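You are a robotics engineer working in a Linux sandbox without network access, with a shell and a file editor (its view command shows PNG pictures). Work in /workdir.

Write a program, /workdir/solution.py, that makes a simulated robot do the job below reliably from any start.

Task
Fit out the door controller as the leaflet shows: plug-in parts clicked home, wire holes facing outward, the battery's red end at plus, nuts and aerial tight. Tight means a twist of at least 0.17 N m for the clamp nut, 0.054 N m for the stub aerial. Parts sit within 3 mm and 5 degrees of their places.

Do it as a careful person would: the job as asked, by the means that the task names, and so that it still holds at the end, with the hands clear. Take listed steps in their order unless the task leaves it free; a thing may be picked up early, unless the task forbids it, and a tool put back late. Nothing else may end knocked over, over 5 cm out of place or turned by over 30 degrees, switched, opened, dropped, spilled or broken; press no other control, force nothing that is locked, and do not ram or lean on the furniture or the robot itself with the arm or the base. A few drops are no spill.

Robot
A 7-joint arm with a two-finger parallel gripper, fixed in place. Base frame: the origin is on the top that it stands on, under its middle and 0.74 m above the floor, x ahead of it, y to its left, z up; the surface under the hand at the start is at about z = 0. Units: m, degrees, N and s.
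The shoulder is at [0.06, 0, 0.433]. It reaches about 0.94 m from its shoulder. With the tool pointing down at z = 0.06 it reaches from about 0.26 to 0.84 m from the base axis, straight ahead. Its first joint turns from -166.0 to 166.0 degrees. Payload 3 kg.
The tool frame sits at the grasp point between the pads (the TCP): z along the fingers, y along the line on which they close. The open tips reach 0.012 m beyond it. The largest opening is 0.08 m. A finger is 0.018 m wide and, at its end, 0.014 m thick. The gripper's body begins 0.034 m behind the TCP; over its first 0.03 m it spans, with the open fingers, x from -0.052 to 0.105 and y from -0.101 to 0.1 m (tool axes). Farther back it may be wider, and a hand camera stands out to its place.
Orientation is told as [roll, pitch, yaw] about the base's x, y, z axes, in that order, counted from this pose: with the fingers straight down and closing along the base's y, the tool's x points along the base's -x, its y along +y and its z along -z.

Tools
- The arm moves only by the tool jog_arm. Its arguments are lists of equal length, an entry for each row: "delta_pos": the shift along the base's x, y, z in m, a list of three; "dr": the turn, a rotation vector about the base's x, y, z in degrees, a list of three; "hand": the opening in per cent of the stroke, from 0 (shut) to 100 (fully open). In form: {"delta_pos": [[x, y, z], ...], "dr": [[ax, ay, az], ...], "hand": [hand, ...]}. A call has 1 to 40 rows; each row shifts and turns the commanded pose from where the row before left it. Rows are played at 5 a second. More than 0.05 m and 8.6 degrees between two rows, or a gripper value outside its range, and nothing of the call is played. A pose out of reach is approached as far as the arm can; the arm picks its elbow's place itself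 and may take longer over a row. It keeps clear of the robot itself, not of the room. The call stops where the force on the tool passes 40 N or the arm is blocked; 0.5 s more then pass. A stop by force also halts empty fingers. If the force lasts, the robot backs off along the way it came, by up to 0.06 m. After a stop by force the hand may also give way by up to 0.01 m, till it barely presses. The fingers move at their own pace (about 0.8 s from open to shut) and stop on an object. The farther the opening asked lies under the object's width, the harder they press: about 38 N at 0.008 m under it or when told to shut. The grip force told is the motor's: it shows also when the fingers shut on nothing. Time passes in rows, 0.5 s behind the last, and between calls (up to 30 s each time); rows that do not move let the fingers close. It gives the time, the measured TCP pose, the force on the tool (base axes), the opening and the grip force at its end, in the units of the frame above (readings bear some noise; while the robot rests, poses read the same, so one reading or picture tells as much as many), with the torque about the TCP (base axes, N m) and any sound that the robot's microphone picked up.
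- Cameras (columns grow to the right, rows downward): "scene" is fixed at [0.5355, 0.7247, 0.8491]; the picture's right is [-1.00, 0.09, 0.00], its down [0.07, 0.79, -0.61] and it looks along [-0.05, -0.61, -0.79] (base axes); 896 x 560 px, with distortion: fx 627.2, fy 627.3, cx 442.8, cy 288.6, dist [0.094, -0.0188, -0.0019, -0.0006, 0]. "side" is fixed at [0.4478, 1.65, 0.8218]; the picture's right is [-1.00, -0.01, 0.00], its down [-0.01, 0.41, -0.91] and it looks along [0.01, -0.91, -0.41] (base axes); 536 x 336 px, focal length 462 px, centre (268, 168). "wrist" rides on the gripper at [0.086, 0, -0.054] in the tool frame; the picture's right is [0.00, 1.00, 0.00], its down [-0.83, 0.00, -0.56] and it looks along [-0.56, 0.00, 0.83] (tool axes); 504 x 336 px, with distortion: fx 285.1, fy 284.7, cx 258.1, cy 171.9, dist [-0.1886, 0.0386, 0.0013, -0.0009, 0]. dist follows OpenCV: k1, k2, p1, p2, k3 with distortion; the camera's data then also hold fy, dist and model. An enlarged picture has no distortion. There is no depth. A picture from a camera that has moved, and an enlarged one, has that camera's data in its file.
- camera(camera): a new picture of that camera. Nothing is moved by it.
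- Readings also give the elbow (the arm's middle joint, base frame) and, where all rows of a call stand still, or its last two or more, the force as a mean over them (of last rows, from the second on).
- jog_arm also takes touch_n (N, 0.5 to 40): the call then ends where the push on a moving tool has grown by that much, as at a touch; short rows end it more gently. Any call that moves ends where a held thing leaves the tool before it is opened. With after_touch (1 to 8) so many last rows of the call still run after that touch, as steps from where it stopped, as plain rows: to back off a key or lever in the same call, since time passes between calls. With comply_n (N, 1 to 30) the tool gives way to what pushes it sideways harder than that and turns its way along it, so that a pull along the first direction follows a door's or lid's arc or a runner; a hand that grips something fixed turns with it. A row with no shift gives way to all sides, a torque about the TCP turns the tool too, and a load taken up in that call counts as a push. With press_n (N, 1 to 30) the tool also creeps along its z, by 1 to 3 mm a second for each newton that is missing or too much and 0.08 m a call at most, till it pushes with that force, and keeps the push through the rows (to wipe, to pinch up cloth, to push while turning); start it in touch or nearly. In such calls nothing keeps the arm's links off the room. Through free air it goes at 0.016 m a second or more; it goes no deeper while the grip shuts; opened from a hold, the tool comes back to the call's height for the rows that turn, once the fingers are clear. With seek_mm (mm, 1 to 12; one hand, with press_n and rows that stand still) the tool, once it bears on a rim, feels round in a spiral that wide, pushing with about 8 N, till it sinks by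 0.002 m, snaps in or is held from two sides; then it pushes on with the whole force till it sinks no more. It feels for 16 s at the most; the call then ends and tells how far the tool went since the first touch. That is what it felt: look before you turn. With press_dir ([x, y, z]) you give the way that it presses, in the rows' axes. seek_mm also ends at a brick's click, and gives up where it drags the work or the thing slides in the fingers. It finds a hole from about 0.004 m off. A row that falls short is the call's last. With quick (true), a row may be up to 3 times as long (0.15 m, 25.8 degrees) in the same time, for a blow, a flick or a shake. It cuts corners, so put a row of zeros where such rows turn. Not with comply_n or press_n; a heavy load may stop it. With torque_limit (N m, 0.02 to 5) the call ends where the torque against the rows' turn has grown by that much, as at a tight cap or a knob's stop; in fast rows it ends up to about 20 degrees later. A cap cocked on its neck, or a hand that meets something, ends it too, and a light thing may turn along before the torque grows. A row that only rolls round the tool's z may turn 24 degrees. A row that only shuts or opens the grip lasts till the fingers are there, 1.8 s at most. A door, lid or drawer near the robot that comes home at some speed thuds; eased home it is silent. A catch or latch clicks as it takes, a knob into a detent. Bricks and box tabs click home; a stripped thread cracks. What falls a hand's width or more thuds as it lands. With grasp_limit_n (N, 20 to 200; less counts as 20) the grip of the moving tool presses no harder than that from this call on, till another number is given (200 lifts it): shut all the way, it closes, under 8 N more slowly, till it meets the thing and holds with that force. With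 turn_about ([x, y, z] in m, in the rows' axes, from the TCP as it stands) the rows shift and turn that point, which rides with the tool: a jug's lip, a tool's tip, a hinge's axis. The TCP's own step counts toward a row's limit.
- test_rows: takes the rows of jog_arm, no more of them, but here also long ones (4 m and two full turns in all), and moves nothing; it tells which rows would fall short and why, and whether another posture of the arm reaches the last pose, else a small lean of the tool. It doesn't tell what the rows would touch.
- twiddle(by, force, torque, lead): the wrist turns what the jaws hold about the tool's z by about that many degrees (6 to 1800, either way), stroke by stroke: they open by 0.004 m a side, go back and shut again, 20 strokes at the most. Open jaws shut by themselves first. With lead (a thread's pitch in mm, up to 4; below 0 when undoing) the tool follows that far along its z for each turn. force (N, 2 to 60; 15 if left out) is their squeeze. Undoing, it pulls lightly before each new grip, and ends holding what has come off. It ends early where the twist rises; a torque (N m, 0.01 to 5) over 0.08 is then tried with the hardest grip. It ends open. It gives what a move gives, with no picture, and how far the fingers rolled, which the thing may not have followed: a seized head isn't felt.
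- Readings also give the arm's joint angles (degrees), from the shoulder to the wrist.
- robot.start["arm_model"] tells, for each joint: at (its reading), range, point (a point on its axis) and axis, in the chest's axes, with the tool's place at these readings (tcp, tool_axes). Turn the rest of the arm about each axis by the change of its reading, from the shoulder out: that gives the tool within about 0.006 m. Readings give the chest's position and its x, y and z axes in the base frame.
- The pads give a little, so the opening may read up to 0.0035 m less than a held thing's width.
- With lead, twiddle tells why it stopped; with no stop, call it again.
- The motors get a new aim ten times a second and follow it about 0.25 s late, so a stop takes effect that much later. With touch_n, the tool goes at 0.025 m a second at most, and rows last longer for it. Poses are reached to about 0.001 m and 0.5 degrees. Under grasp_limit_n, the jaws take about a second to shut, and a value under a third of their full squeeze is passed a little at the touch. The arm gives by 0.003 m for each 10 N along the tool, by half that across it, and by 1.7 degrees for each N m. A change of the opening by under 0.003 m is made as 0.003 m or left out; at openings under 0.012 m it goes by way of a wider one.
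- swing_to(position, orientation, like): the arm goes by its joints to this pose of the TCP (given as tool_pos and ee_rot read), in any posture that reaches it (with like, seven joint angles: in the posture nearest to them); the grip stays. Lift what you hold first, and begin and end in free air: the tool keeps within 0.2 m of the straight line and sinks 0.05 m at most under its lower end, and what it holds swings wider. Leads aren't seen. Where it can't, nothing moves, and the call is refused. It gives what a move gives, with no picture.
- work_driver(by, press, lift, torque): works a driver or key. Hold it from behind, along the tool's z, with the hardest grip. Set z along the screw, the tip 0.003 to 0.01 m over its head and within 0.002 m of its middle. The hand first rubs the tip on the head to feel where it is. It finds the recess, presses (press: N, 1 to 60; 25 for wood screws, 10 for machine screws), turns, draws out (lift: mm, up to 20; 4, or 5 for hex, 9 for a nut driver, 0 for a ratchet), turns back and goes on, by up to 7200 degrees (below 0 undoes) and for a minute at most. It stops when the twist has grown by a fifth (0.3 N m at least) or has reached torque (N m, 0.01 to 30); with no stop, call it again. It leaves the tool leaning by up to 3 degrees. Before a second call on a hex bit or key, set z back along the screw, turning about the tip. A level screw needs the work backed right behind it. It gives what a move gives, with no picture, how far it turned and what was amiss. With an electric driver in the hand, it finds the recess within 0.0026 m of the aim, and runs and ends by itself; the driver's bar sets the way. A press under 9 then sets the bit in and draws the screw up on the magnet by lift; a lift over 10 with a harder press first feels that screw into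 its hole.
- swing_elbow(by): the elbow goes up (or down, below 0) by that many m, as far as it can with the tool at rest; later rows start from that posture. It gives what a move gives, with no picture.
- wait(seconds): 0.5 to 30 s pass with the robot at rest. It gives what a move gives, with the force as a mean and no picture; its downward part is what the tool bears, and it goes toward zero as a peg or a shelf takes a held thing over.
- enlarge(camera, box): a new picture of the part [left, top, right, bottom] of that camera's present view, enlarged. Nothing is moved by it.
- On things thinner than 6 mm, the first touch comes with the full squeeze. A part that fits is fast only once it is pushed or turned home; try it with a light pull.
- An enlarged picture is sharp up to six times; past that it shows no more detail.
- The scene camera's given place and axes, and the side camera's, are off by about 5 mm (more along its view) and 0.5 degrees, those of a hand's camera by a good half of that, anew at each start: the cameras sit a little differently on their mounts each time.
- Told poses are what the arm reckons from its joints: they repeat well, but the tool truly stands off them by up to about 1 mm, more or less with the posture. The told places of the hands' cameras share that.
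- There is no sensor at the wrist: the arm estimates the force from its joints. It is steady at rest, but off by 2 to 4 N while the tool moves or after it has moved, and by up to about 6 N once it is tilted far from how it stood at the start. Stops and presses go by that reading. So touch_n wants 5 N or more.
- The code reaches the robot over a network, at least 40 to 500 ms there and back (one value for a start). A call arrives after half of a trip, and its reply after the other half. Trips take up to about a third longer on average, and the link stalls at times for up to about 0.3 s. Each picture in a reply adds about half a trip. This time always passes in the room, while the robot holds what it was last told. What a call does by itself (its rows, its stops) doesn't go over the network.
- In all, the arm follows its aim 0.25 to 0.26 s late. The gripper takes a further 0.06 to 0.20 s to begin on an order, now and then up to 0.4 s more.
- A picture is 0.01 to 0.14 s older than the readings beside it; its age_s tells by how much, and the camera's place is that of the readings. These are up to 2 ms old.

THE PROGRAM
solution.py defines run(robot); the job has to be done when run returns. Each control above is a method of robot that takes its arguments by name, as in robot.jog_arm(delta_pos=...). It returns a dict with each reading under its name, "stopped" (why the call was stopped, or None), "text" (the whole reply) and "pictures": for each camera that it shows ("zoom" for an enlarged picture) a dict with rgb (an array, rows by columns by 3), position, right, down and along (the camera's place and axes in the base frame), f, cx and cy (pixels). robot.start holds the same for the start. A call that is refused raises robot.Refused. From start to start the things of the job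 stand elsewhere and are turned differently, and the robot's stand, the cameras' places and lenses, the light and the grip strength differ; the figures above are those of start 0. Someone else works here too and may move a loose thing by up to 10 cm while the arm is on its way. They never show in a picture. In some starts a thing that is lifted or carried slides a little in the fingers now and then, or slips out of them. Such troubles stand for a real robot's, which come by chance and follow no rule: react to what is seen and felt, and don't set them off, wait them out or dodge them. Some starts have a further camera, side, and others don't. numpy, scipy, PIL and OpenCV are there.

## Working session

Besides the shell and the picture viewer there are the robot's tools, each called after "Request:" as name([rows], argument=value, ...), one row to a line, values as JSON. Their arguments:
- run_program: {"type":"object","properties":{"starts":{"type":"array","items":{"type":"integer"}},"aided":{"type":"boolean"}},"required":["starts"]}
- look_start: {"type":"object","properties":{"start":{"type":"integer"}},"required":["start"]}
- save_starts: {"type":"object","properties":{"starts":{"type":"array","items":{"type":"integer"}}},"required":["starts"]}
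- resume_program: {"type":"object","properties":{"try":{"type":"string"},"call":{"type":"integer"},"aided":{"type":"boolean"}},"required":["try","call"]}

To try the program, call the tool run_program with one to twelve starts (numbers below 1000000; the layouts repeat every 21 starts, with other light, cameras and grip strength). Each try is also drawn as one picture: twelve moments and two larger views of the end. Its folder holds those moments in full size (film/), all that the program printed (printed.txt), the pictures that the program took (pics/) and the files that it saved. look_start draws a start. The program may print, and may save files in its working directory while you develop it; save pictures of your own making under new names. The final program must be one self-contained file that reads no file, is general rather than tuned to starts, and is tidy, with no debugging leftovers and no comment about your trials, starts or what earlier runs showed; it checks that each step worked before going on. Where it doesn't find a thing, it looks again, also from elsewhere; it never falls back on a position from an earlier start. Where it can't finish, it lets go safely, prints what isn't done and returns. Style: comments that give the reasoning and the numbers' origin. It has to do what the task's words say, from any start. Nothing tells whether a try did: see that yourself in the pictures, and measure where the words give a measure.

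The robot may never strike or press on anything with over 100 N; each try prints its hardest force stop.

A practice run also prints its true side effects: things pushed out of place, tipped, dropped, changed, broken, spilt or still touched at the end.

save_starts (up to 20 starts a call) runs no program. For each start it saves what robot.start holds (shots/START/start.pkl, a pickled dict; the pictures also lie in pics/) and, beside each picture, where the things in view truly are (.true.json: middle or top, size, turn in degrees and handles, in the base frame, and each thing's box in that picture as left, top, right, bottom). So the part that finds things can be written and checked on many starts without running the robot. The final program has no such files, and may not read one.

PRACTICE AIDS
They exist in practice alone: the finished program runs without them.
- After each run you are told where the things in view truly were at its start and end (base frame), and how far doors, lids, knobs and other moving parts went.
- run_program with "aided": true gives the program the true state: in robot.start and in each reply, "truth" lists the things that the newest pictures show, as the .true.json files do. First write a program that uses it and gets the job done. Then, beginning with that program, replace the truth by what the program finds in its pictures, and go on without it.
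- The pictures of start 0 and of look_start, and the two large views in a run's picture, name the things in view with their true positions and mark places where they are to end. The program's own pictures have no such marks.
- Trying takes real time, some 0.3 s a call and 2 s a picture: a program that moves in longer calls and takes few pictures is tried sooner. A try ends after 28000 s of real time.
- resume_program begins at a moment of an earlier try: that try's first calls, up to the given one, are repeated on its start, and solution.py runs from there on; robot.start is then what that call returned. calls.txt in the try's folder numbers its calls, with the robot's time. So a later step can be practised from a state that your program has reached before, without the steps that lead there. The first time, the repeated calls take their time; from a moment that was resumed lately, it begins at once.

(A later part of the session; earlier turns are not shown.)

```bash
cd /workdir; cat src/f_arm.py src/g_board.py
```

```text
# ---------------------------------------------------------------- moving and taking pictures

class Trouble(Exception):
    """A step did not go as planned."""


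class Slipped(Trouble):
    """The part has left the fingers."""


STROKE = 0.08
GIVE = 0.3 * MM  # how far the arm gives along the tool for each newton
PULL = 15  # N; more than the battery's weight and the force reading's error together, less than lifts the chassis


class Arm:
    """The robot's controls in terms of poses, with the latest readings.

    T is the TCP's measured pose; aim is the commanded one, which rows start from. T wanders round it by some tenths of a mm.
    """

    def __init__(self, robot):
        self.robot, self.joints = robot, Joints(robot.start)
        self.load, self.clicked = np.zeros((0, 3)), False
        self.read(robot.start)
        self.asked = self.opening
        lens = robot.start['pictures']['wrist']
        self.lens = np.array([[lens['f'], 0, lens['cx']], [0, lens.get('fy', lens['f']), lens['cy']], [0, 0, 1]])
        self.distortion, self.frame = np.array(lens.get('dist', np.zeros(5)), float), np.array(lens['rgb'].shape[1::-1])
        self.mount = inv(self.T) @ self.told_camera(lens)
        self.correction = pose()

    @staticmethod
    def told_camera(picture):
        U, _, V = np.linalg.svd(np.array([picture['right'], picture['down'], picture['along']]).T)
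        return pose(picture['position'], U @ V)

    def read(self, reply, aim=None):
        """Takes in the reply to a move that was aimed at a pose. Gives why it ended early, or an empty text."""
        self.T = pose(reply['tool_pos'], Rotation.from_euler('xyz', reply['ee_rot'], degrees=True).as_matrix() @ DOWN)
        self.q, self.opening = np.array(reply['joint angles']), reply['opening']
        self.clicked |= 'snap' in str(reply.get('heard'))
        self.stopped = reply.get('stopped') or 'out of reach' * ('out of reach' in reply.get('text', ''))
        self.aim = self.T if self.stopped or aim is None else aim
        if len(self.load) and self.asked == 0 and ('left the tool' in self.stopped or self.opening < 0.002):
            raise Slipped('the part slipped out of the fingers')
        return self.stopped

    def slide(self, T, speed=0.025, **options):
        """A straight move at the opening last asked for. Gives why it ended early, or an empty text."""
        start, step = self.aim, difference(T, self.aim)
        # Five rows a second, and at most 6 degrees in a row.
        count = int(np.clip(np.ceil(max(np.linalg.norm(step[:3]) * 5 / speed, np.degrees(np.linalg.norm(step[3:])) / 6)), 1, 40))
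        self.read(self.robot.jog_arm(delta_pos=[(step[:3] / count).tolist()] * count, dr=[np.degrees(step[3:] / count).tolist()] * count,
                                     hand=[float(np.clip(100 * self.asked / STROKE, 0, 100))] * count, **options), T)
        if 'as much as was asked' in self.stopped and step[:3].any():
            # After a touch the commanded pose stays on the line, as far along as the tool got.
            self.aim = nudged(start, step * ((self.T - start)[:3, 3] @ step[:3]) / (step[:3] @ step[:3]))
        return self.stopped

    def jaws(self, opening):
        self.asked = opening
        self.slide(self.aim)

    def sink(self, T, force, speed=0.025):
        """Feels its way down to T. Gives the height that is left."""
        left = np.inf
        # The estimated force can mistake the joints' friction for a touch, but hardly twice at one height.
        for _ in range(4):
            before, stopped = left, self.slide(T, speed, touch_n=force)
            left = self.T[2, 3] - T[2, 3]
            if not stopped or left < MM or before - left < 0.7 * MM:
                break
        return left

    def push(self, T, force):
        """Presses down towards T with about that force, and eases off again. Gives the height that is left."""
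        # A stop comes 0.3 s late; at 8 mm/s that is 8 N more.
        if not self.slide(shifted(T, -Z * (MM + force * GIVE)), 0.008, touch_n=min(force, 40)):
            left = self.T[2, 3] - T[2, 3]
            self.slide(shifted(self.aim, Z * (self.T[2, 3] - self.aim[2, 3])), 0.05)
            return left
        return self.T[2, 3] - T[2, 3]

    def outline(self):
        """Points of the fingers and of what they hold, in the tool's frame."""
        return np.vstack([fingers(self.opening, FINGER_SKIN[::2]), self.load])

    def headroom(self, room, T):
        """How far the hand has to rise from T to be well over everything."""
        return 0.024 - room.gap(T[None], np.vstack([HAND_SKIN, self.outline()]), 15)[0]

    def rise(self, room, least=0.0):
        """Straight up, by `least` or as far as it takes to be well over everything."""
        height = max(least, self.headroom(room, self.T))
        if height > 0.004 and self.slide(shifted(self.aim, Z * height), touch_n=PULL) not in ('', 'out of reach'):
            raise Trouble('the hand is held back')

    def swing(self, T, q):
        angles = Rotation.from_matrix(T[:3, :3] @ DOWN).as_euler('xyz', degrees=True)
        try:
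            self.read(self.robot.swing_to(position=T[:3, 3].tolist(), orientation=angles.tolist(), like=q.tolist()), T)
        except self.robot.Refused:
            # The same way in short straight pieces, with the arm picking its elbow's place itself.
            between = np.linspace(self.q, q, int(np.abs(q - self.q).max() / 10) + 2)[1:-1]
            for U in (*self.joints.chain(between)[0], T):
                if self.slide(U, 0.06):
                    break
        if self.stopped:
            raise Trouble(f'stopped on the way: {self.stopped}')

    def travel(self, room, T, q):
        """Through free air to the TCP pose T, in the posture q. Tells whether there is a way."""
        self.rise(room)
        way = room.low_route(self.q, q, self.outline()) if len(self.load) else None
        if way is None:
            way = room.route(self.q, q, self.outline())
        if way is not None:
            for posture in [leg for ends in zip([self.q, *way], way) for leg in self.joints.legs(*ends)][:-1]:
                self.swing(self.joints.chain(posture)[0], posture)
            self.swing(T, q)
        return way is not None

    def pixel(self, point):
        """Where a point lies in the wrist camera's raw picture, and its distance along the view."""
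        c = apply(inv(self.T @ self.mount @ self.correction), point)
        if c[2] < 0.02 or np.hypot(c[0], c[1]) > 1.3 * c[2]:
            return np.full(2, -1.0), c[2]
        return cv2.projectPoints(c[None], np.zeros(3), np.zeros(3), self.lens, self.distortion)[0].ravel(), c[2]

    def photo(self, point, radius):
        """An enlarged picture of a ball round a point."""
        centre, distance = self.pixel(point)
        # Past six times an enlargement shows no more.
        size = self.frame * np.clip(2 * radius * self.lens[1, 1] / max(distance, 0.02) / self.frame[1], 1 / 6, 1)
        return self.enlarge(np.clip(centre - size / 2, 0, self.frame - size), size)

    def quarters(self):
        """All that the wrist camera sees, in four pictures that overlap a little."""
        return [self.enlarge(0.46 * self.frame * corner, 0.54 * self.frame) for corner in itertools.product((0, 1), repeat=2)]

    def enlarge(self, corner, size):
        box = np.r_[corner, corner + size].round().astype(int).tolist()
        picture = self.robot.enlarge(camera='wrist', box=box)['pictures']['zoom']
        # The robot counts pixels from the picture's corner, this program from the first pixel's middle.
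        view = View(picture['rgb'], picture['f'], [picture['cx'] - 0.5, picture['cy'] - 0.5], self.told_camera(picture))
        view.told, view.T = view.T, view.T @ self.correction
        # The arm goes on settling by up to 1 mm after a move, so the camera's pose is the newest news of the tool's.
        self.T = view.told @ inv(self.mount)
        view.blockers = [(FINGER, self.T @ side @ pose(Y * self.opening / 2)) for side in TWO_WAYS]
        return view

    def look_at(self, room, point, distance, earlier=(), apart_by=35.0, steepest=45.0, rolls=()):
        """Brings the wrist camera to face a point, from a direction at least `apart_by` degrees from the `earlier` ones.

        rolls are earlier directions of the picture's right, which the new one has to differ from. Tells whether it got there.
        """
        rays = [Z] + [turn(Z, a) @ turn(Y, tilt) @ Z for tilt in (20, 33, 45) if tilt <= steepest for a in range(0, 360, 30)]
        rays = np.array([r for r in rays if all(r @ unit(e) < np.cos(np.radians(apart_by)) for e in earlier)]).reshape(-1, 3)
        cameras = []
        for far in distance * np.array([1.0, 1.25, 1.6]):
            # What stands beside the point must not hide the point's surroundings either.
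            round_it = point + 0.015 * np.array([Z / 2, X, Y, -X, -Y])[:, None]
            clear = room.in_sight(point + far * rays, round_it).sum(0)
            for ray in rays[clear >= max(clear.max(initial=0) - 1, 2)]:
                right = unit(np.cross(Y, ray))
                facing = np.c_[right, np.cross(-ray, right), -ray]
                cameras += [pose(point + far * ray, facing @ spin(2, roll)) for roll in range(0, 360, 30)]
        cameras = np.array([c for c in cameras if all(c[:3, 0] @ r < 0.55 for r in rolls)]).reshape(-1, 4, 4)
        T = cameras @ inv(self.mount)
        free = (room.gap(T, np.vstack([HAND_OUTLINE, fingers(STROKE, FINGER.corners), self.load]), 15) > 0.04) & (T[:, 2, 2] < -0.4)
        T, cameras = T[free], cameras[free]
        q, cost = room.reach(T, self.q, 15.0)
        cost += 1.2 * (np.linalg.norm(cameras[:, :3, 3] - point, axis=1) / distance - 1)
        return any(self.travel(room, T[k], q[k]) for k in np.argsort(cost)[:6] if np.isfinite(cost[k]))


# ---------------------------------------------------------------- finding the board and truing the camera

def outline(view, points):
    """The filled outline of a convex body in a picture, ready for cv2 with four bits after the point."""
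    return cv2.convexHull((view.project(points).clip(-3000, 3000) * 16).astype(np.int32))


def uncovered(view):
    """The pixels that the fingers leave free."""
    free = np.ones(view.rgb.shape[:2], np.uint8)
    for shape, T in view.blockers:
        cv2.fillConvexPoly(free, outline(view, apply(T, shape.middle + 1.08 * (shape.corners - shape.middle))), 0, shift=4)
    return free


def sample(view, image, points):
    """The values of an image, laid over the view's picture, at a grid of points; zero outside it."""
    uv = view.project(points).astype(np.float32)
    return cv2.remap(image, uv[..., 0], uv[..., 1], cv2.INTER_LINEAR)


def tones(rgb):
    """Brightness and greenness, as logarithms so that light and colour cast only add a constant."""
    r, g, b = np.moveaxis(np.log(np.asarray(rgb, np.float32) + 0.03), -1, 0)
    return np.stack([(r + g + b) / 3, 3 * (g - (r + b) / 2)], -1)


def match_board(views, guess, cell, half_size, search, turns):
    """The board's pose whose plan, drawn from above, best matches the views. Gives it and the correlation."""
    half = (np.array(half_size) / cell).astype(int)
    plan = np.empty((*(8 * half[::-1]), 3), np.float32)
    plan[:] = COLOURS['mat']
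    for piece in sorted(BOARD.pieces + CHASSIS.pieces, key=lambda p: p.high[2]):
        corners = cv2.convexHull(((piece.corners[:, :2] / cell + half) * 4 * 16 - 8).astype(np.int32))
        cv2.fillConvexPoly(plan, corners, COLOURS[piece.paint], shift=4)
    plan = tones(cv2.resize(plan, tuple(2 * half), interpolation=cv2.INTER_AREA))
    n = int(search / cell) + half.max()
    grid = np.stack([*np.meshgrid(*[(np.arange(-n, n) + 0.5) * cell] * 2), np.full((2 * n, 2 * n), 0.016)], -1)
    grid, total, weight = apply(guess, grid), 0, 1e-9
    for view in views:
        steepness = unit(view.eye - grid)[..., 2:].astype(np.float32)
        share = steepness ** 8 * sample(view, uncovered(view), grid)[..., None]
        smooth = cv2.GaussianBlur(view.rgb, (0, 0), max(0.4 * cell * view.f / view.eye[2], 0.5))
        total, weight = total + share * sample(view, smooth, grid) / 255, weight + share
    top, found = tones(total / weight + 0.4 * (weight < 1e-8)), []
    for angle in turns:
        turned = cv2.warpAffine(top, cv2.getRotationMatrix2D((n - 0.5, n - 0.5), float(angle), 1), (2 * n, 2 * n), borderMode=cv2.BORDER_REPLICATE)
        _, score, _, corner = cv2.minMaxLoc(cv2.matchTemplate(turned, plan, cv2.TM_CCOEFF_NORMED))
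        found.append((score, angle, *((corner + half - n) * cell)))
    score, angle, x, y = max(found)
    return guess @ pose(R=turn(Z, angle)) @ pose((x, y, 0)), score


def level(T):
    """The nearest pose with z straight up."""
    return pose(T[:3, 3], turn(Z, np.degrees(np.arctan2(T[1, 0] - T[0, 1], T[0, 0] + T[1, 1]))))


def calibrate(T, stations, correction):
    """Fits the chassis' pose and the wrist camera's true place on its mount together.

    Each station is a list of views from one pose of the camera; the stations differ in tilt and roll.
    """
    # The camera is told to be off by some 3 mm and 0.3 degrees; the chassis lies level.
    known = np.r_[np.full(3, 1 / 0.004), np.full(3, 1 / 0.006), 0, 0, 0, 1 / 0.001, 1 / 0.001, 0] ** 2
    # The arm's told pose is good to about 0.4 mm and 0.06 degrees only, however well a picture fits.
    wobble = np.diag(np.repeat([0.0004, 0.001], 3) ** 2)
    for sigmas in ((5, 4, 3, 3, 2, 2, 2, 1.4, 1.4, 1, 1, 0.7), (2, 1.4, 1, 1, 0.7, 0.7, 0.5, 0.5), (0.7, 0.5, 0.5, 0.4, 0.3, 0.3, 0.25)):
        terms = []
        for views in stations:
            told = views[0].told
            for view in views:
                view.T = view.told @ correction
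            seen, info = refine(CHASSIS, T, views, sigmas, (T, belief(15, 1.0, 5.0)))
            # Moving the camera is, to the picture, moving the chassis the other way.
            G = np.hstack([-np.kron(np.eye(2), told[:3, :3]), np.eye(6)])
            G[:3, 3:6] = np.cross(T[:3, 3] - views[0].eye, told[:3, :3].T).T
            terms.append((G, np.linalg.solve(np.eye(6) + info @ wobble, info), difference(seen, T)))
        trust = np.ones(len(stations))
        for _ in range(6):
            A = np.diag(known) + sum(w * G.T @ W @ G for w, (G, W, _) in zip(trust, terms))
            b = sum(w * G.T @ W @ d for w, (G, W, d) in zip(trust, terms))
            step = np.linalg.solve(A, b - known * np.r_[difference(correction, pose()), difference(T, level(T))])
            # A station whose fit went astray loses its say.
            trust = np.array([1 / (1 + (d - G @ step) @ W @ (d - G @ step) / 20) for G, W, d in terms])
        correction, T = nudged(correction, step[:6]), nudged(T, step[6:])
    return level(T), correction


def agreement(shape, T, view, sigma, blockers=()):
    """The length of the shape's edges in sight, and how much of it the picture shows within sigma (mm)."""
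    index = shape.visible(T, view, blockers)
    if len(index) < 4:
        return np.zeros(2)
    found, offset, _, length = match(shape, T, view, index, sigma * MM)
    return np.array([length.sum(), (np.minimum(found / 0.6, length) * np.exp(-0.5 * (offset / (1.5 * sigma * MM)) ** 2)).sum()])


def find_board(arm):
    """Looks round from high up, then at the chassis. Gives the board's pose to a few mm, and the views."""
    # The leaflet, 0.27 m high, is the tallest thing on the table; till it is found it may be anywhere.
    room = Room(arm.joints, (0.35, 0), [(PEDESTAL, pose())], lid=0.27)
    arm.asked = STROKE
    arm.slide(shifted(arm.aim, Z * max(0.4 - arm.T[2, 3], 0)), 0.2)
    wide = []
    for bearings, reach in (((0, -55, 55), 0.42), ((25, -25, -80, 80), 0.52)):
        for bearing in bearings:
            T = pose(arm.joints.shoulder * [1, 1, 0], turn(Z, bearing)) @ pose((reach, 0, 0.47), turn(Y, 20) @ DOWN)
            arm.travel(room, T, room.reach(T[None], arm.q)[0][0])
            wide.append(arm.enlarge(np.zeros(2), arm.frame))
        board, _ = match_board(wide, pose((0.35, 0, 0)), 6 * MM, (0.42, 0.18), 0.5, range(0, 360, 3))
        middle = apply(board, [0, 0, 0.02])
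        if arm.look_at(room, middle, 0.4, steepest=20) or arm.look_at(room, middle, 0.4):
            board, score = match_board([arm.photo(middle, 0.13)], board, 1.5 * MM, (0.15, 0.09), 0.04, np.arange(-5, 5.1, 0.5))
            # The chassis' plan correlates by about 0.8 with its picture, and by far less with anything else.
            if score > 0.55:
                return board, wide + [arm.enlarge(np.zeros(2), arm.frame)]
    raise Trouble('the chassis is not to be seen')
```

```bash
cd /workdir; cat src/h_parts.py src/i_table.py
```

```text
# ---------------------------------------------------------------- telling how a part lies

TURNS = 8  # directions that an edge in a picture is sorted into


def shades(rgb):
    """Brightness, redness and greenness as logarithms, so that shade changes the first alone."""
    r, g, b = np.moveaxis(np.log(np.asarray(rgb, np.float32) + 0.04), -1, 0)
    return np.stack([(r + g + b) / 3, (r - b) / 2, (2 * g - r - b) / 3], -1)


def misfit(shade, paint):
    """Half the squared number of standard deviations by which pixels differ from a paint."""
    mean = shades(COLOURS[paint])
    d = shade - mean
    spread = 0.03 + 0.22 * np.hypot(mean[1], mean[2]) + 0.02 * np.maximum(-shade[..., 0], 0)
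    light = np.maximum(d[..., 0] - 0.2, 0) + np.maximum(-0.65 - d[..., 0], 0)
    return 0.5 * ((d[..., 1] ** 2 + d[..., 2] ** 2) / spread ** 2 + (light / 0.15) ** 2) + np.log(spread / 0.03)


def backdrop(view, white, things, margin):
    """A picture's shades, and how badly each pixel fits the mat and the known things that lie within `margin` pixels of it."""
    shade = shades(cv2.GaussianBlur(view.rgb.astype(np.float32), (0, 0), 1.0) / white)
    masks = {}
    for shape, T in things:
        centres = apply(T, shape.centres)
        reach = shape.radii * view.f / np.maximum((centres - view.eye) @ view.T[:3, 2] - shape.radii, 1e-3)
        for k in np.flatnonzero((np.abs(view.project(centres) - view.size / 2) < view.size / 2 + 2 * reach[:, None]).all(1)):
            piece = shape.pieces[k]
            mask = masks.setdefault(piece.paint, np.zeros(shade.shape[:2], np.uint8))
            cv2.fillConvexPoly(mask, outline(view, apply(T, piece.corners)), 1, shift=4)
    # Whatever fits nothing that is known, such as cloth or print, counts as three standard deviations off.
    ground = np.minimum(misfit(shade, 'mat'), 5)
    for paint, mask in masks.items():
        near = cv2.dilate(mask, np.ones((2 * int(margin) + 1,) * 2, np.uint8)) > 0
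        ground[near] = np.minimum(ground[near], misfit(shade[near], paint))
    return shade, ground


def likeness(shade, ground, paint):
    """From -1 to 1, how much better a paint explains each pixel than what is known to be there."""
    return np.clip((ground - misfit(shade, paint)) / 3, -1, 1).astype(np.float32)


class Sheet:
    """One picture as layers that tell how well an edge of some direction, or some paint, fits each pixel."""

    def __init__(self, view, white, things, shape, point):
        self.view, self.shape, self.scale = view, shape, view.scale(point) * MM
        shade, ground = backdrop(view, white, things, 1.5 * self.scale)
        self.paints = np.unique(shape.skin[2])
        self.colours = [likeness(shade, ground, PAINTS[k]) for k in self.paints]
        place, normal, weight = view.edges
        direction = np.arctan2(normal[:, 1], normal[:, 0]) / np.pi * TURNS
        self.distances = []
        for k in range(TURNS):
            u, v = place[(np.abs((direction - k + TURNS / 2) % TURNS - TURNS / 2) < 0.85) & (weight > 0.3)].round().astype(int).T
            empty = np.ones(view.rgb.shape[:2], np.uint8)
            empty[v, u] = 0
            self.distances.append(cv2.distanceTransform(empty, cv2.DIST_L2, 3) / self.scale)

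    def blur(self, sigma):
        """Makes the layers forgive about sigma mm."""
        edges = [np.exp(-0.5 * (d / max(sigma, 1 / self.scale)) ** 2) - 0.3 for d in self.distances]
        colours = [cv2.GaussianBlur(c, (0, 0), max(0.5 * sigma * self.scale, 0.5)) for c in self.colours]
        self.layers = np.array(edges + colours, np.float32).ravel()

    def probes(self, T, blockers=()):
        """Points on the shape in sight, the layer that each has to match, and its weight (mm of edge, or mm2 / 3 of face)."""
        shape, view = self.shape, self.view
        i = shape.visible(T, view, blockers)
        span = (view.project(apply(T, shape.points[i] + shape.strokes[i] / 2))
                - view.project(apply(T, shape.points[i] - shape.strokes[i] / 2)))
        direction = np.round(np.arctan2(span[:, 0], -span[:, 1]) / np.pi * TURNS).astype(int) % TURNS
        # Edges that lie side by side, as those of a bevel do, share one line in the picture.
        length = np.linalg.norm(span, axis=1) / self.scale
        key = np.c_[view.project(apply(T, shape.points[i])) / self.scale, 9 * direction]
        a, b = cKDTree(key).query_pairs(3.0, output_type='ndarray').T
        kin = np.exp(-0.5 * ((key[a] - key[b]) ** 2).sum(1) / 1.2 ** 2)
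        crowd = length + np.bincount(np.r_[a, b], np.r_[kin * length[b], kin * length[a]], len(i))
        length = length / np.maximum(crowd / 3, 1)
        points, normals, paints, area = shape.skin
        facing = (normals * unit(apply(inv(T), view.eye) - points)).sum(1)
        j = shape.unhidden(points, np.flatnonzero(facing > 0.05), T, view, blockers)
        return (np.vstack([shape.points[i], points[j]]), np.r_[direction, TURNS + np.searchsorted(self.paints, paints[j])],
                np.r_[length, facing[j] * area / MM ** 2 / 3].astype(np.float32))

    def score(self, probes, T, shifts=np.zeros((1, 3))):
        """The match at each of the poses T, each of them moved by each of the shifts."""
        points, layer, weight = probes
        middle = apply(T[0], self.shape.middle)
        width, height = self.view.size
        moves = (self.view.project(middle + shifts) - self.view.project(middle)).round().astype(int) @ [1, width]
        cells = (self.view.project(place(T, points)) + 0.5).astype(int) @ [1, width] + layer * width * height
        return self.layers.take(cells[:, None] + moves[:, None], mode='clip') @ weight

    def shares(self, probes, T):
        """The share of the shape's edges in sight that the picture shows, and the mean likeness of its faces."""
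        points, layer, weight = probes
        sums = [self.score((points, layer, weight * part / max((weight * part).sum(), 1e-6)), T[None])[0, 0] for part in (layer < TURNS, layer >= TURNS)]
        return np.add(sums, [0.3, 0])


def upright(up):
    """A rotation that brings the direction `up` to the top."""
    return turn(unit(np.cross(up, Z)) if abs(up[2]) < 1 - 1e-12 else X, np.degrees(np.arccos(np.clip(up[2], -1, 1))))


def turned_apart(kind, A, B):
    """The angle between two attitudes of a part, not counting turns that leave it as it was."""
    cosines = [(np.trace(A[:3, :3].T @ B[:3, :3] @ S[:3, :3]) - 1) / 2 for S in kind.same]
    return np.degrees(np.arccos(np.clip(max(cosines), -1, 1)))


@functools.cache
def attitudes(kind):
    """The different ways in which a part can lie on level ground, 15 degrees apart."""
    found = []
    for up, yaw in itertools.product(kind.rests, range(0, 360, 15)):
        R = turn(Z, yaw) @ upright(up)
        if all(turned_apart(kind, R, other) > 5 for other in found):
            found.append(R)
    return found


def grounded(shape, T, z):
    """The poses T raised or lowered until the shape's lowest corner is at the height z."""
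    return shifted(T, Z * (z - (shape.corners @ T[..., 2, :3, None])[..., 0].min(-1) - T[..., 2, 3])[..., None])


def righted(kind, T):
    """The pose turned about the part's middle until the side that is most nearly up is quite so."""
    up = T[:3, :3].T @ Z
    if kind.same is ALL_ROUND and abs(up[2]) < 0.7:
        side = unit(up * [1, 1, 0])
    else:
        side = np.sign(up) * (np.abs(up) == np.abs(up).max())
    R = upright(T[:3, :3] @ side) @ T[:3, :3]
    return pose(apply(T, kind.shape.middle) - R @ kind.shape.middle, R)


def best_distinct(kind, scored, count, angle):
    """The best few of (score, pose) that are different from each other."""
    kept = []
    for score, T in sorted(scored, key=lambda s: -s[0]):
        middle = apply(T, kind.shape.middle)
        if len(kept) < count and all(turned_apart(kind, T, U) > angle or np.linalg.norm(apply(U, kind.shape.middle) - middle) > angle * 0.3 * MM
                                     for _, U in kept):
            kept.append((score, T))
    return kept


def interpret(kind, views, white, things, seeds, shifts):
    """Tries the poses `seeds`, each moved by each of the shifts, on the views.

    Gives the best pose, its score, its lead over the best other pose, and its shares of edges and paint found.
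    """
    shape, rng = kind.shape, np.random.default_rng(0)
    sheets = [Sheet(view, white, things, shape, apply(seeds[0], shape.middle)) for view in views]
    scored = []
    for sheet in sheets:
        sheet.blur(2.0)
    for T in seeds:
        scores = sum(sheet.score([p[::2] for p in sheet.probes(T)], T[None], shifts)[0] for sheet in sheets)
        scored.append((scores.max(), shifted(T, shifts[scores.argmax()])))
    # The best of them are shaken about, which also finds a part that leans on something.
    for sigma, count, angle in ((1.5, 10, 20), (1.0, 7, 12), (0.7, 5, 8)):
        for sheet in sheets:
            sheet.blur(sigma)
        seeds, scored = best_distinct(kind, scored, count, angle), []
        for _, T in seeds:
            probes = [sheet.probes(T) for sheet in sheets]
            for size in (5, 3, 2):
                turns = Rotation.from_rotvec(rng.normal(size=(60, 3)) * np.radians(size * sigma)).as_matrix()
                tries = np.tile(T, (61, 1, 1))
                tries[1:, :3, :3] = turns @ T[:3, :3]
                tries[1:, :3, 3] = apply(T, shape.middle) - tries[1:, :3, :3] @ shape.middle + rng.normal(size=(60, 3)) * size * sigma * 0.15 * MM
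                scores = sum(sheet.score(p, tries)[:, 0] for sheet, p in zip(sheets, probes))
                T = tries[scores.argmax()]
            scored.append((scores.max(), T))
    for sheet in sheets:
        sheet.blur(0.4)
    seeds, scored = best_distinct(kind, scored, 4, 8), []
    for _, T in seeds:
        T = refine(shape, T, views, (1, 0.8, 0.6, 0.5, 0.4, 0.3, 0.3, 0.25, 0.25), blockers=things)[0]
        scored.append((sum(sheet.score(sheet.probes(T, things), T[None])[0, 0] for sheet in sheets), T))
    (score, T), *others = best_distinct(kind, scored, 2, 25)
    # Most parts lie flat on the table or the board, which is believed if it explains the views nearly as well.
    flat = righted(kind, T)
    foot = apply(flat, shape.corners)[:, 2].min()
    ground = BOARD_TOP * MM * (foot > BOARD_TOP * MM / 2)
    if apart(flat, T)[1] < 9 and abs(foot - ground) < 0.003:
        flat = grounded(shape, flat, ground)
        tight = np.diag(np.r_[3 * MM, 3 * MM, 0.01 * MM, np.radians([0.02, 0.02, 5])] ** -2.0)
        flat = refine(shape, flat, views, (0.8, 0.6, 0.4, 0.3, 0.25), (flat, tight), things)[0]
        if sum(sheet.score(sheet.probes(flat, things), flat[None])[0, 0] for sheet in sheets) > score - 22 * len(views):
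            T = flat
    lead = score - others[0][0] if others else np.inf
    return T, score, lead, np.mean([sheet.shares(sheet.probes(T, things), T) for sheet in sheets], 0)


def lying_near(kind, point, levels, reach=0.015):
    """Seeds and shifts for a part that lies within `reach` of a point, on one of the levels."""
    shape = kind.shape
    seeds = [pose(np.r_[(point - R @ shape.middle)[:2], -(shape.corners @ R[2]).min()], R) for R in attitudes(kind)]
    span = np.linspace(-1, 1, 11) * reach * max(1, shape.radius / 0.03)
    return seeds, np.array(list(itertools.product(span, span, levels)))


def whiteness(views, board):
    """The kit board's colour as the camera shows it."""
    spots = apply(board, np.array([(x, y, BOARD_TOP) for x in range(-380, 390, 10) for y in range(-105, 150, 10) if abs(x) > 160 or y > 100]) * MM)
    colours = []
    for view in views:
        u, v = view.project(spots[view.shows(spots)]).round().astype(int).T
        colours.append(view.rgb[v, u][uncovered(view)[v, u] > 0])
    return np.median(np.vstack(colours), 0).astype(np.float32)


# ---------------------------------------------------------------- the table from above

CELL = 3 * MM
# The cells of the plan in the board's frame, at about half the height of a part that lies on the table.
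CELLS = np.stack([*np.meshgrid(np.arange(-220, 220) * CELL, np.arange(-160, 140) * CELL), np.full((300, 440), 0.012)], -1)


def disc(diameter):
    return cv2.getStructuringElement(cv2.MORPH_ELLIPSE, (int(diameter / CELL) | 1,) * 2)


def sight(view, grid, room):
    """How well a view shows each cell: best from straight above, not at all behind the fingers or something tall."""
    coarse = room.in_sight(view.eye, grid[2::4, 2::4]).astype(np.uint8)
    free = cv2.resize(cv2.erode(coarse, None), grid.shape[1::-1], interpolation=cv2.INTER_NEAREST)
    return (unit(view.eye - grid)[..., 2] ** 4 * free * sample(view, uncovered(view), grid) * view.shows(grid, 4)).astype(np.float32)


def table_and_clutter(views, white, board, room):
    """The cells of the table top, and the height of loose cloth and other big coloured things on each cell."""
    grid = apply(board, CELLS * [1, 1, 0])
    weight, mat, plain = np.full(grid.shape[:2], 1e-9), 0, 0
    for view in views:
        share = sight(view, grid, room)
        shade = shades(sample(view, cv2.GaussianBlur(view.rgb, (0, 0), 1.5), grid) / white)
        green = (misfit(shade, 'mat') < 2.5) & (shade[..., 2] > 0.06)
        weight, mat, plain = weight + share, mat + share * green, plain + share * (green | (np.hypot(shade[..., 1], shade[..., 2]) < 0.16))
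    mat = cv2.morphologyEx((mat > 0.5 * weight).astype(np.uint8), cv2.MORPH_OPEN, disc(0.03))
    table = cv2.fillConvexPoly(np.zeros_like(mat), cv2.convexHull(cv2.findNonZero(mat)), 1)
    # No part is wide enough to hold a disc of 45 mm; the circuit board is green but known.
    coloured = (plain < 0.15 * weight) & (weight > 1e-6) & (room.height(grid, 8) < 0.015)
    heap = cv2.morphologyEx(cv2.morphologyEx(coloured.astype(np.uint8), cv2.MORPH_CLOSE, disc(0.01)), cv2.MORPH_OPEN, disc(0.045))
    # A heap of cloth is taken to rise twice as fast as it runs in from its rim, to 0.16 m at most.
    return cv2.erode(table, disc(0.02)) > 0, np.minimum(2 * CELL * cv2.distanceTransform(heap, cv2.DIST_L2, 5), 0.16)


def strange_edges(view, things):
    """An image that marks the edges which none of the known things explains."""
    scale = view.f / view.eye[2] * MM
    known = 1 - uncovered(view)
    for shape, T in things:
        if shape is BOARD:
            # The second piece is the label, whose print is no news.
            cv2.fillConvexPoly(known, outline(view, apply(T, shape.pieces[1].corners)), 1, shift=4)
            for piece in shape.pieces:
                for a, b in view.project(apply(T, piece.edges)).clip(-9000, 9000).astype(int).tolist():
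                    cv2.line(known, a, b, 1)
        else:
            cv2.fillConvexPoly(known, outline(view, apply(T, shape.corners)), 1, shift=4)
    u, v = view.edges[0].round().astype(int).T
    image = np.zeros(known.shape, np.float32)
    image[v, u] = view.edges[2] * scale * (cv2.dilate(known, np.ones((2 * int(2.5 * scale) + 1,) * 2, np.uint8))[v, u] == 0)
    return cv2.GaussianBlur(image, (0, 0), 1.5 * scale)


class Glance:
    """What a view shows on the cells of the plan, set against the things that never move."""

    def __init__(self, view, white, board, things, room):
        grid = apply(board, CELLS)
        grid[..., 2] = np.maximum(grid[..., 2], np.minimum(room.height(grid), 0.03))
        share = sight(view, grid, room)
        self.view, self.cells = view, np.nonzero(share)
        self.pixels = tuple(view.project(grid[self.cells]).round().astype(np.int16).T[::-1])
        shade, ground = backdrop(view, white, things, 2.5 * MM * view.f / view.eye[2])
        self.share, self.shade, self.ground = share[self.cells], shade[self.pixels], ground[self.pixels]
        # The folds of coloured cloth are edges too, but of no part.
        self.edges = strange_edges(view, things)[self.pixels] * (np.abs(self.shade[:, 1]) < 0.16)


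def trace(kind, glances, others, likely):
    """A plan of how much each cell looks like a part of this kind, leaving out the other parts that are known.

    likely weighs the cells by whether a part can lie there at all.
    """
    total, weight = np.zeros(CELLS.shape[:2]), np.full(CELLS.shape[:2], 0.02)
    for glance in glances:
        view = glance.view
        covered = np.zeros(view.rgb.shape[:2], np.uint8)
        for shape, T in others:
            cv2.fillConvexPoly(covered, outline(view, apply(T, shape.middle + (shape.corners - shape.middle) * (1 + 0.009 / shape.size))), 1, shift=4)
        # Grey, white and black parts hardly stand out from the board and its shadows, so their edges have to count too.
        found = np.maximum(likeness(glance.shade, glance.ground, kind.paint), 0) + 4 * kind.pale * glance.edges
        total[glance.cells] += glance.share * found * (1 - covered[glance.pixels])
        weight[glance.cells] += glance.share
    # A spot of the part's size counts, a wide patch such as a cloth does not.
    size, mean = 0.4 * kind.shape.radius / CELL, likely * total / weight
    return cv2.GaussianBlur(mean, (0, 0), size) - cv2.GaussianBlur(mean, (0, 0), 2.5 * size)


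def find_leaflet(views, board):
    """The leaflet stands behind the board, facing it; its outline in the views tells just where."""
    flat = np.diag(np.array([0.03, 0.03, 1e-4, 1e-3, 1e-3, 0.07]) ** -2.0)
    fits = []
    for x in (-0.04, 0, 0.04):
        guess = board @ pose((x, 0.19, 0))
        T = refine(LEAFLET, guess, views, (12, 12, 9, 9, 6, 6, 4, 4, 3, 3, 2, 2), (guess, flat))[0]
        fits.append((sum(agreement(LEAFLET, T, view, 2.0)[1] for view in views), x, T))
    return max(fits)[2]
```

```bash
cd /workdir; cat src/j_bench.py
```

```text
# ---------------------------------------------------------------- knowing where everything is

# How far a nut or the aerial has been screwed on.
OFF, LOOSE, SNUG, TIGHT = range(4)


class Part:
    """One part of the job: its seat in the board's frame, and its pose T if that is known, else the place to look first."""

    def __init__(self, kind, seat, entry):
        self.kind, self.seat, self.entry = kind, pose(np.array(seat) * MM), entry * MM
        self.T, self.last, self.screwed, self.fitted = None, None, OFF, False

    def lose(self, point):
        self.T, self.last = None, point

    @property
    def middle(self):
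        return apply(self.T, self.kind.shape.middle)


class Bench:
    """Finds the board, trues the camera on the chassis, and keeps track of the parts."""

    # Free moves keep 20 mm over this height, and so pass over any small part, wherever it may have been moved to.
    LID = 0.028

    def __init__(self, arm):
        self.arm, self.parts = arm, [Part(*step) for step in STEPS]
        self.board, wide = find_board(arm)
        self.leaflet, self.white = find_leaflet(wide, self.board), whiteness(wide, self.board)
        self.bare = Room(arm.joints, self.board[:3, 3], self.fixed())
        self.table, self.heap = table_and_clutter(wide, self.white, self.board, self.bare)
        views = self.survey(self.bare.with_things((), 0.16))
        self.map_clutter(wide + views)
        self.true_up()
        for view in wide + views:
            view.T = view.told @ arm.correction
        self.leaflet, self.white = find_leaflet(wide + views, self.board), whiteness(views, self.board)
        self.bare = Room(arm.joints, self.board[:3, 3], self.fixed())
        self.map_clutter(wide + views)
        self.glances = self.glance(views)

    def fixed(self):
        return [(BOARD, self.board), (CHASSIS, self.board), (LEAFLET, self.leaflet), (PEDESTAL, pose())]

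    def others(self, but=()):
        return [(part.kind.shape, part.T) for part in self.parts if part.T is not None and part not in but]

    def room(self, but=(), lid=0.0):
        return self.cluttered.with_things(self.others(but), lid)

    def transit(self, but=()):
        """The room for free moves; while a tall part is missing, it may stand anywhere."""
        tall = [BOARD_TOP * MM + part.kind.shape.size[2] for part in self.parts if part.T is None and part not in but]
        return self.room(but, max([self.LID] + tall))

    def on_plan(self, plan, points):
        """The values of a plan at points of the table."""
        cell = ((apply(inv(self.board), points) - CELLS[0, 0])[..., :2] / CELL).round().astype(int)
        return plan[cell[..., 1].clip(0, plan.shape[0] - 1), cell[..., 0].clip(0, plan.shape[1] - 1)]

    def map_clutter(self, views):
        self.table, self.heap = table_and_clutter(views, self.white, self.board, self.bare)
        heap = self.on_plan(self.heap * ndimage.binary_dilation(self.table, disc(0.06)), self.bare.spots(2))
        self.cluttered = self.bare.with_things(())
        self.cluttered.heights[:] = np.maximum(self.bare.heights, np.kron(heap / Room.UNIT, np.ones((2, 2))))

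    def glance(self, views):
        return [Glance(view, self.white, self.board, self.fixed(), self.bare) for view in views]

    def survey(self, room, shift=0.0):
        """Pictures of the table, taken until the part of it round the board has been seen about twice."""
        grid = apply(self.board, CELLS)
        wanted = (np.abs(CELLS[..., 0]) < 0.52) & (np.abs(CELLS[..., 1] + 0.02) < 0.27) & (self.heap == 0) & (self.bare.height(grid, 8) < 0.016)
        need, views = 1.0 * wanted, []
        for _ in range(9):
            pull = cv2.GaussianBlur(need, (0, 0), 0.07 / CELL) * wanted
            if pull.max() < 0.06:
                break
            target = grid.reshape(-1, 3)[pull.argmax()] + shift * self.board[:3, 0]
            if self.arm.look_at(room, target, 0.4, steepest=20) or self.arm.look_at(room, target, 0.4):
                views += self.arm.quarters()
                need = np.maximum(need - np.minimum(np.max([sight(view, grid, self.bare) for view in views[-4:]], 0), 0.7), 0)
            need *= 1 - 0.6 * (np.linalg.norm(grid - target, axis=-1) < 0.1)
        return views

    def true_up(self):
        """Looks at the chassis from all round, which gives its pose and the camera's to some tenths of a mm."""
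        arm, room, stations = self.arm, self.transit(), []
        middle = apply(self.board, [-0.02, 0, 0.02])
        for _ in range(7):
            earlier = [Z] + [views[0].eye - middle for views in stations[-4:]]
            if (arm.look_at(room, middle, 0.24, earlier, 30, rolls=[views[0].T[:3, 0] for views in stations[-1:]])
                    or arm.look_at(room, middle, 0.24, earlier[-1:], 18)):
                stations.append([arm.photo(apply(self.board, [x, 0, 0.02]), 0.06) for x in (-0.085, 0.01, 0.095)])
        if len(stations) < 3:
            raise Trouble('the chassis cannot be seen from enough sides')
        self.board, arm.correction = calibrate(self.board, stations, arm.correction)

    def as_seen(self, T, shape, views, blockers):
        """A pose on the board or the chassis, moved to where views from the arm's present posture show that shape."""
        # What the arm reckons of its pose is off by up to 1 mm, differently in each posture.
        prior = self.board, belief(0.7, 0.15, 0.15)
        return refine(shape, self.board, views, (1.2, 1, 0.8, 0.6, 0.4, 0.3, 0.3, 0.25), prior, blockers)[0] @ inv(self.board) @ T

    def nest(self, part):
        """The pose of the nest that the part stands in, or None."""
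        nests = [self.board @ pose(np.array([x, y, BOARD_TOP]) * MM) for kind, x, y, *_ in NESTS if kind is part.kind]
        return next((T for T in nests if apart(T, part.T)[0] < 0.004 and turned_apart(part.kind, T, part.T) < 12), None)

    def levels(self, point):
        """The heights on which a part near a point may rest."""
        near = self.bare.height(point + np.array(list(itertools.product(np.arange(-20, 21, 4), np.arange(-20, 21, 4), [0]))) * MM)
        low, high = near.min(), min(near.max(), 0.028)
        return np.linspace(low, high, int(np.ceil(max(high - low, 0) / 0.005)) + 1)

    def study(self, part, point, reach, rivals=(), seat=None):
        """Looks at a place from two to four sides. Tells whether the part is there, and then notes how it lies.

        rivals are other kinds of part that might be taken for it. With a seat, it is looked for standing in that.
        """
        arm, kind, room, views = self.arm, part.kind, self.transit([part]), []
        things, part.T = self.fixed() + self.others([part]), None

        def guesses(sort):
            if seat is None:
                return lying_near(sort, point, self.levels(point), reach)
            return [seat], np.outer(np.arange(0, part.entry, 1.5 * MM), Z)

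        # A part shows half or more of its edges, and a gaudy one its paint; pale paint looks much like the board.
        least = np.array([0.42, -0.15 if kind.pale or kind is CARD else 0.25])
        for count in (2, 3, 4):
            while len(views) < count:
                earlier = [view.eye - point for view in views]
                if not (arm.look_at(room, point, 0.22, earlier, 40) or arm.look_at(room, point, 0.25, earlier, 12)):
                    break
                views.append(arm.photo(point, 1.3 * kind.shape.radius + reach))
            if not views:
                return False
            T, score, lead, shares = interpret(kind, views, self.white, things, *guesses(kind))
            if (shares > least + 0.08).all() and lead > 20 * len(views) or len(views) < count or (shares < least - 0.12).any():
                break
            point = apply(T, kind.shape.middle)
        if (shares > least).all() and all(interpret(rival, views, self.white, things, *guesses(rival))[1] < score for rival in rivals):
            part.T = T
        return part.T is not None

    def off_seat(self, part):
        """How far a part is beside its seat and above it (m), and turned from it (degrees)."""
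        seat = self.board @ part.seat
        offset = part.middle - apply(seat, part.kind.shape.middle)
        angle = np.degrees(np.arccos(min(part.T[2, 2], 1))) if part.kind.same is ALL_ROUND else turned_apart(part.kind, part.T, seat)
        return np.hypot(*offset[:2]), offset[2], angle

    def likely(self):
        """Where a part can lie. Past the table's rim the floor shows, and rims of cloth look like many things."""
        possible = ndimage.binary_erosion(self.table, disc(0.04)) & (self.heap < 0.04) & (self.bare.height(apply(self.board, CELLS)) < 0.09)
        return possible * np.where(ndimage.binary_dilation(self.heap > 0, disc(0.03)), 0.5, 1)

    def search(self, part, glances, tries):
        """Studies the places in the glances that look most like the part."""
        grid = apply(self.board, CELLS)
        plan = trace(part.kind, glances, self.others([part]), self.likely())
        # A nest hides the outline of a pale part that stands in it, so there any sign counts double.
        for kind, x, y, *_ in NESTS:
            plan *= 1 + (kind is part.kind) * (np.hypot(CELLS[..., 0] - x * MM, CELLS[..., 1] - y * MM) < 0.01)
        rivals = {other.kind for other in self.parts if other.kind.pale and part.kind.pale and not other.fitted} - {part.kind, BATTERY, AERIAL}
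        for _ in range(tries):
            if plan.max() < 0.03:
                break
            point = grid.reshape(-1, 3)[plan.argmax()]
            point = np.r_[point[:2], self.levels(point).mean() + part.kind.shape.size.min() / 2]
            if self.study(part, point, 0.015 if part.kind is not AERIAL else 0.027, rivals):
                return True
            plan *= np.linalg.norm((grid - point)[..., :2], axis=-1) > 0.012 + 0.4 * part.kind.shape.radius
        return False

    def take_stock(self):
        """Finds the parts, the gaudy and the big ones first: each one found makes the others easier to tell."""
        order = [BLUE_PLUG, GREEN_PLUG, PURPLE_FUSE, RELAY, ORANGE_PLUG, BATTERY, RED_FUSE, NUT, CARD, CLAMP, RADIO, AERIAL, GREY_PLUG]
        for tries in (2, 5):
            for part in sorted(self.parts, key=lambda part: order.index(part.kind)):
                if part.T is None:
                    self.search(part, self.glances, tries)

    def find_again(self, part):
        """Finds a part: in its seat if it was last near that, then round its last place, then anywhere on the table."""
        arm, seat = self.arm, self.board @ part.seat
        middle = apply(seat, part.kind.shape.middle)
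        if part.last is not None:
            if np.linalg.norm((part.last - middle)[:2]) < 0.04 and self.study(part, middle, 0.008, seat=seat):
                return True
            point = np.r_[part.last[:2], 0.02]
            arm.jaws(STROKE)
            if arm.look_at(self.transit(), point, 0.36, steepest=20) or arm.look_at(self.transit(), point, 0.36):
                if self.search(part, self.glance(arm.quarters()), 3):
                    return True
        return any(self.search(part, self.glance(self.survey(self.transit(), shift)), 6) for shift in (0.0, 0.06))

    def avoid(self, point):
        """Keeps away from a place where the hand met something that is not known."""
        self.cluttered.stamp(box(0, 0, 30, 30, 0, point[2] / MM, 'dark'), pose(point * [1, 1, 0]))

    def open_spots(self, room, near, count=3):
        """Level, bare places with much room round them, in easy reach and not far from a point."""
        spots = room.spots(5)
        z = spots[..., 2].astype(np.float32)
        level = ndimage.maximum_filter(z, 13) - ndimage.minimum_filter(z, 13) < MM
        room_round = np.minimum(ndimage.distance_transform_edt(z < 0.02) * 0.005, 0.12)
        out = np.linalg.norm(spots[..., :2] - self.arm.joints.shoulder[:2], axis=-1)
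        score = room_round - 0.6 * np.maximum(np.abs(out - 0.48) - 0.07, 0) - 0.06 * np.linalg.norm(spots - near, axis=-1)
        score[~(level & (z < 0.009) & self.on_plan(ndimage.binary_erosion(self.table, disc(0.14)), spots))] = -9
        chosen = []
        for _ in range(count):
            chosen.append(spots.reshape(-1, 3)[score.argmax()])
            score[np.linalg.norm(spots - chosen[-1], axis=-1) < 0.09] = -9
        return chosen
```

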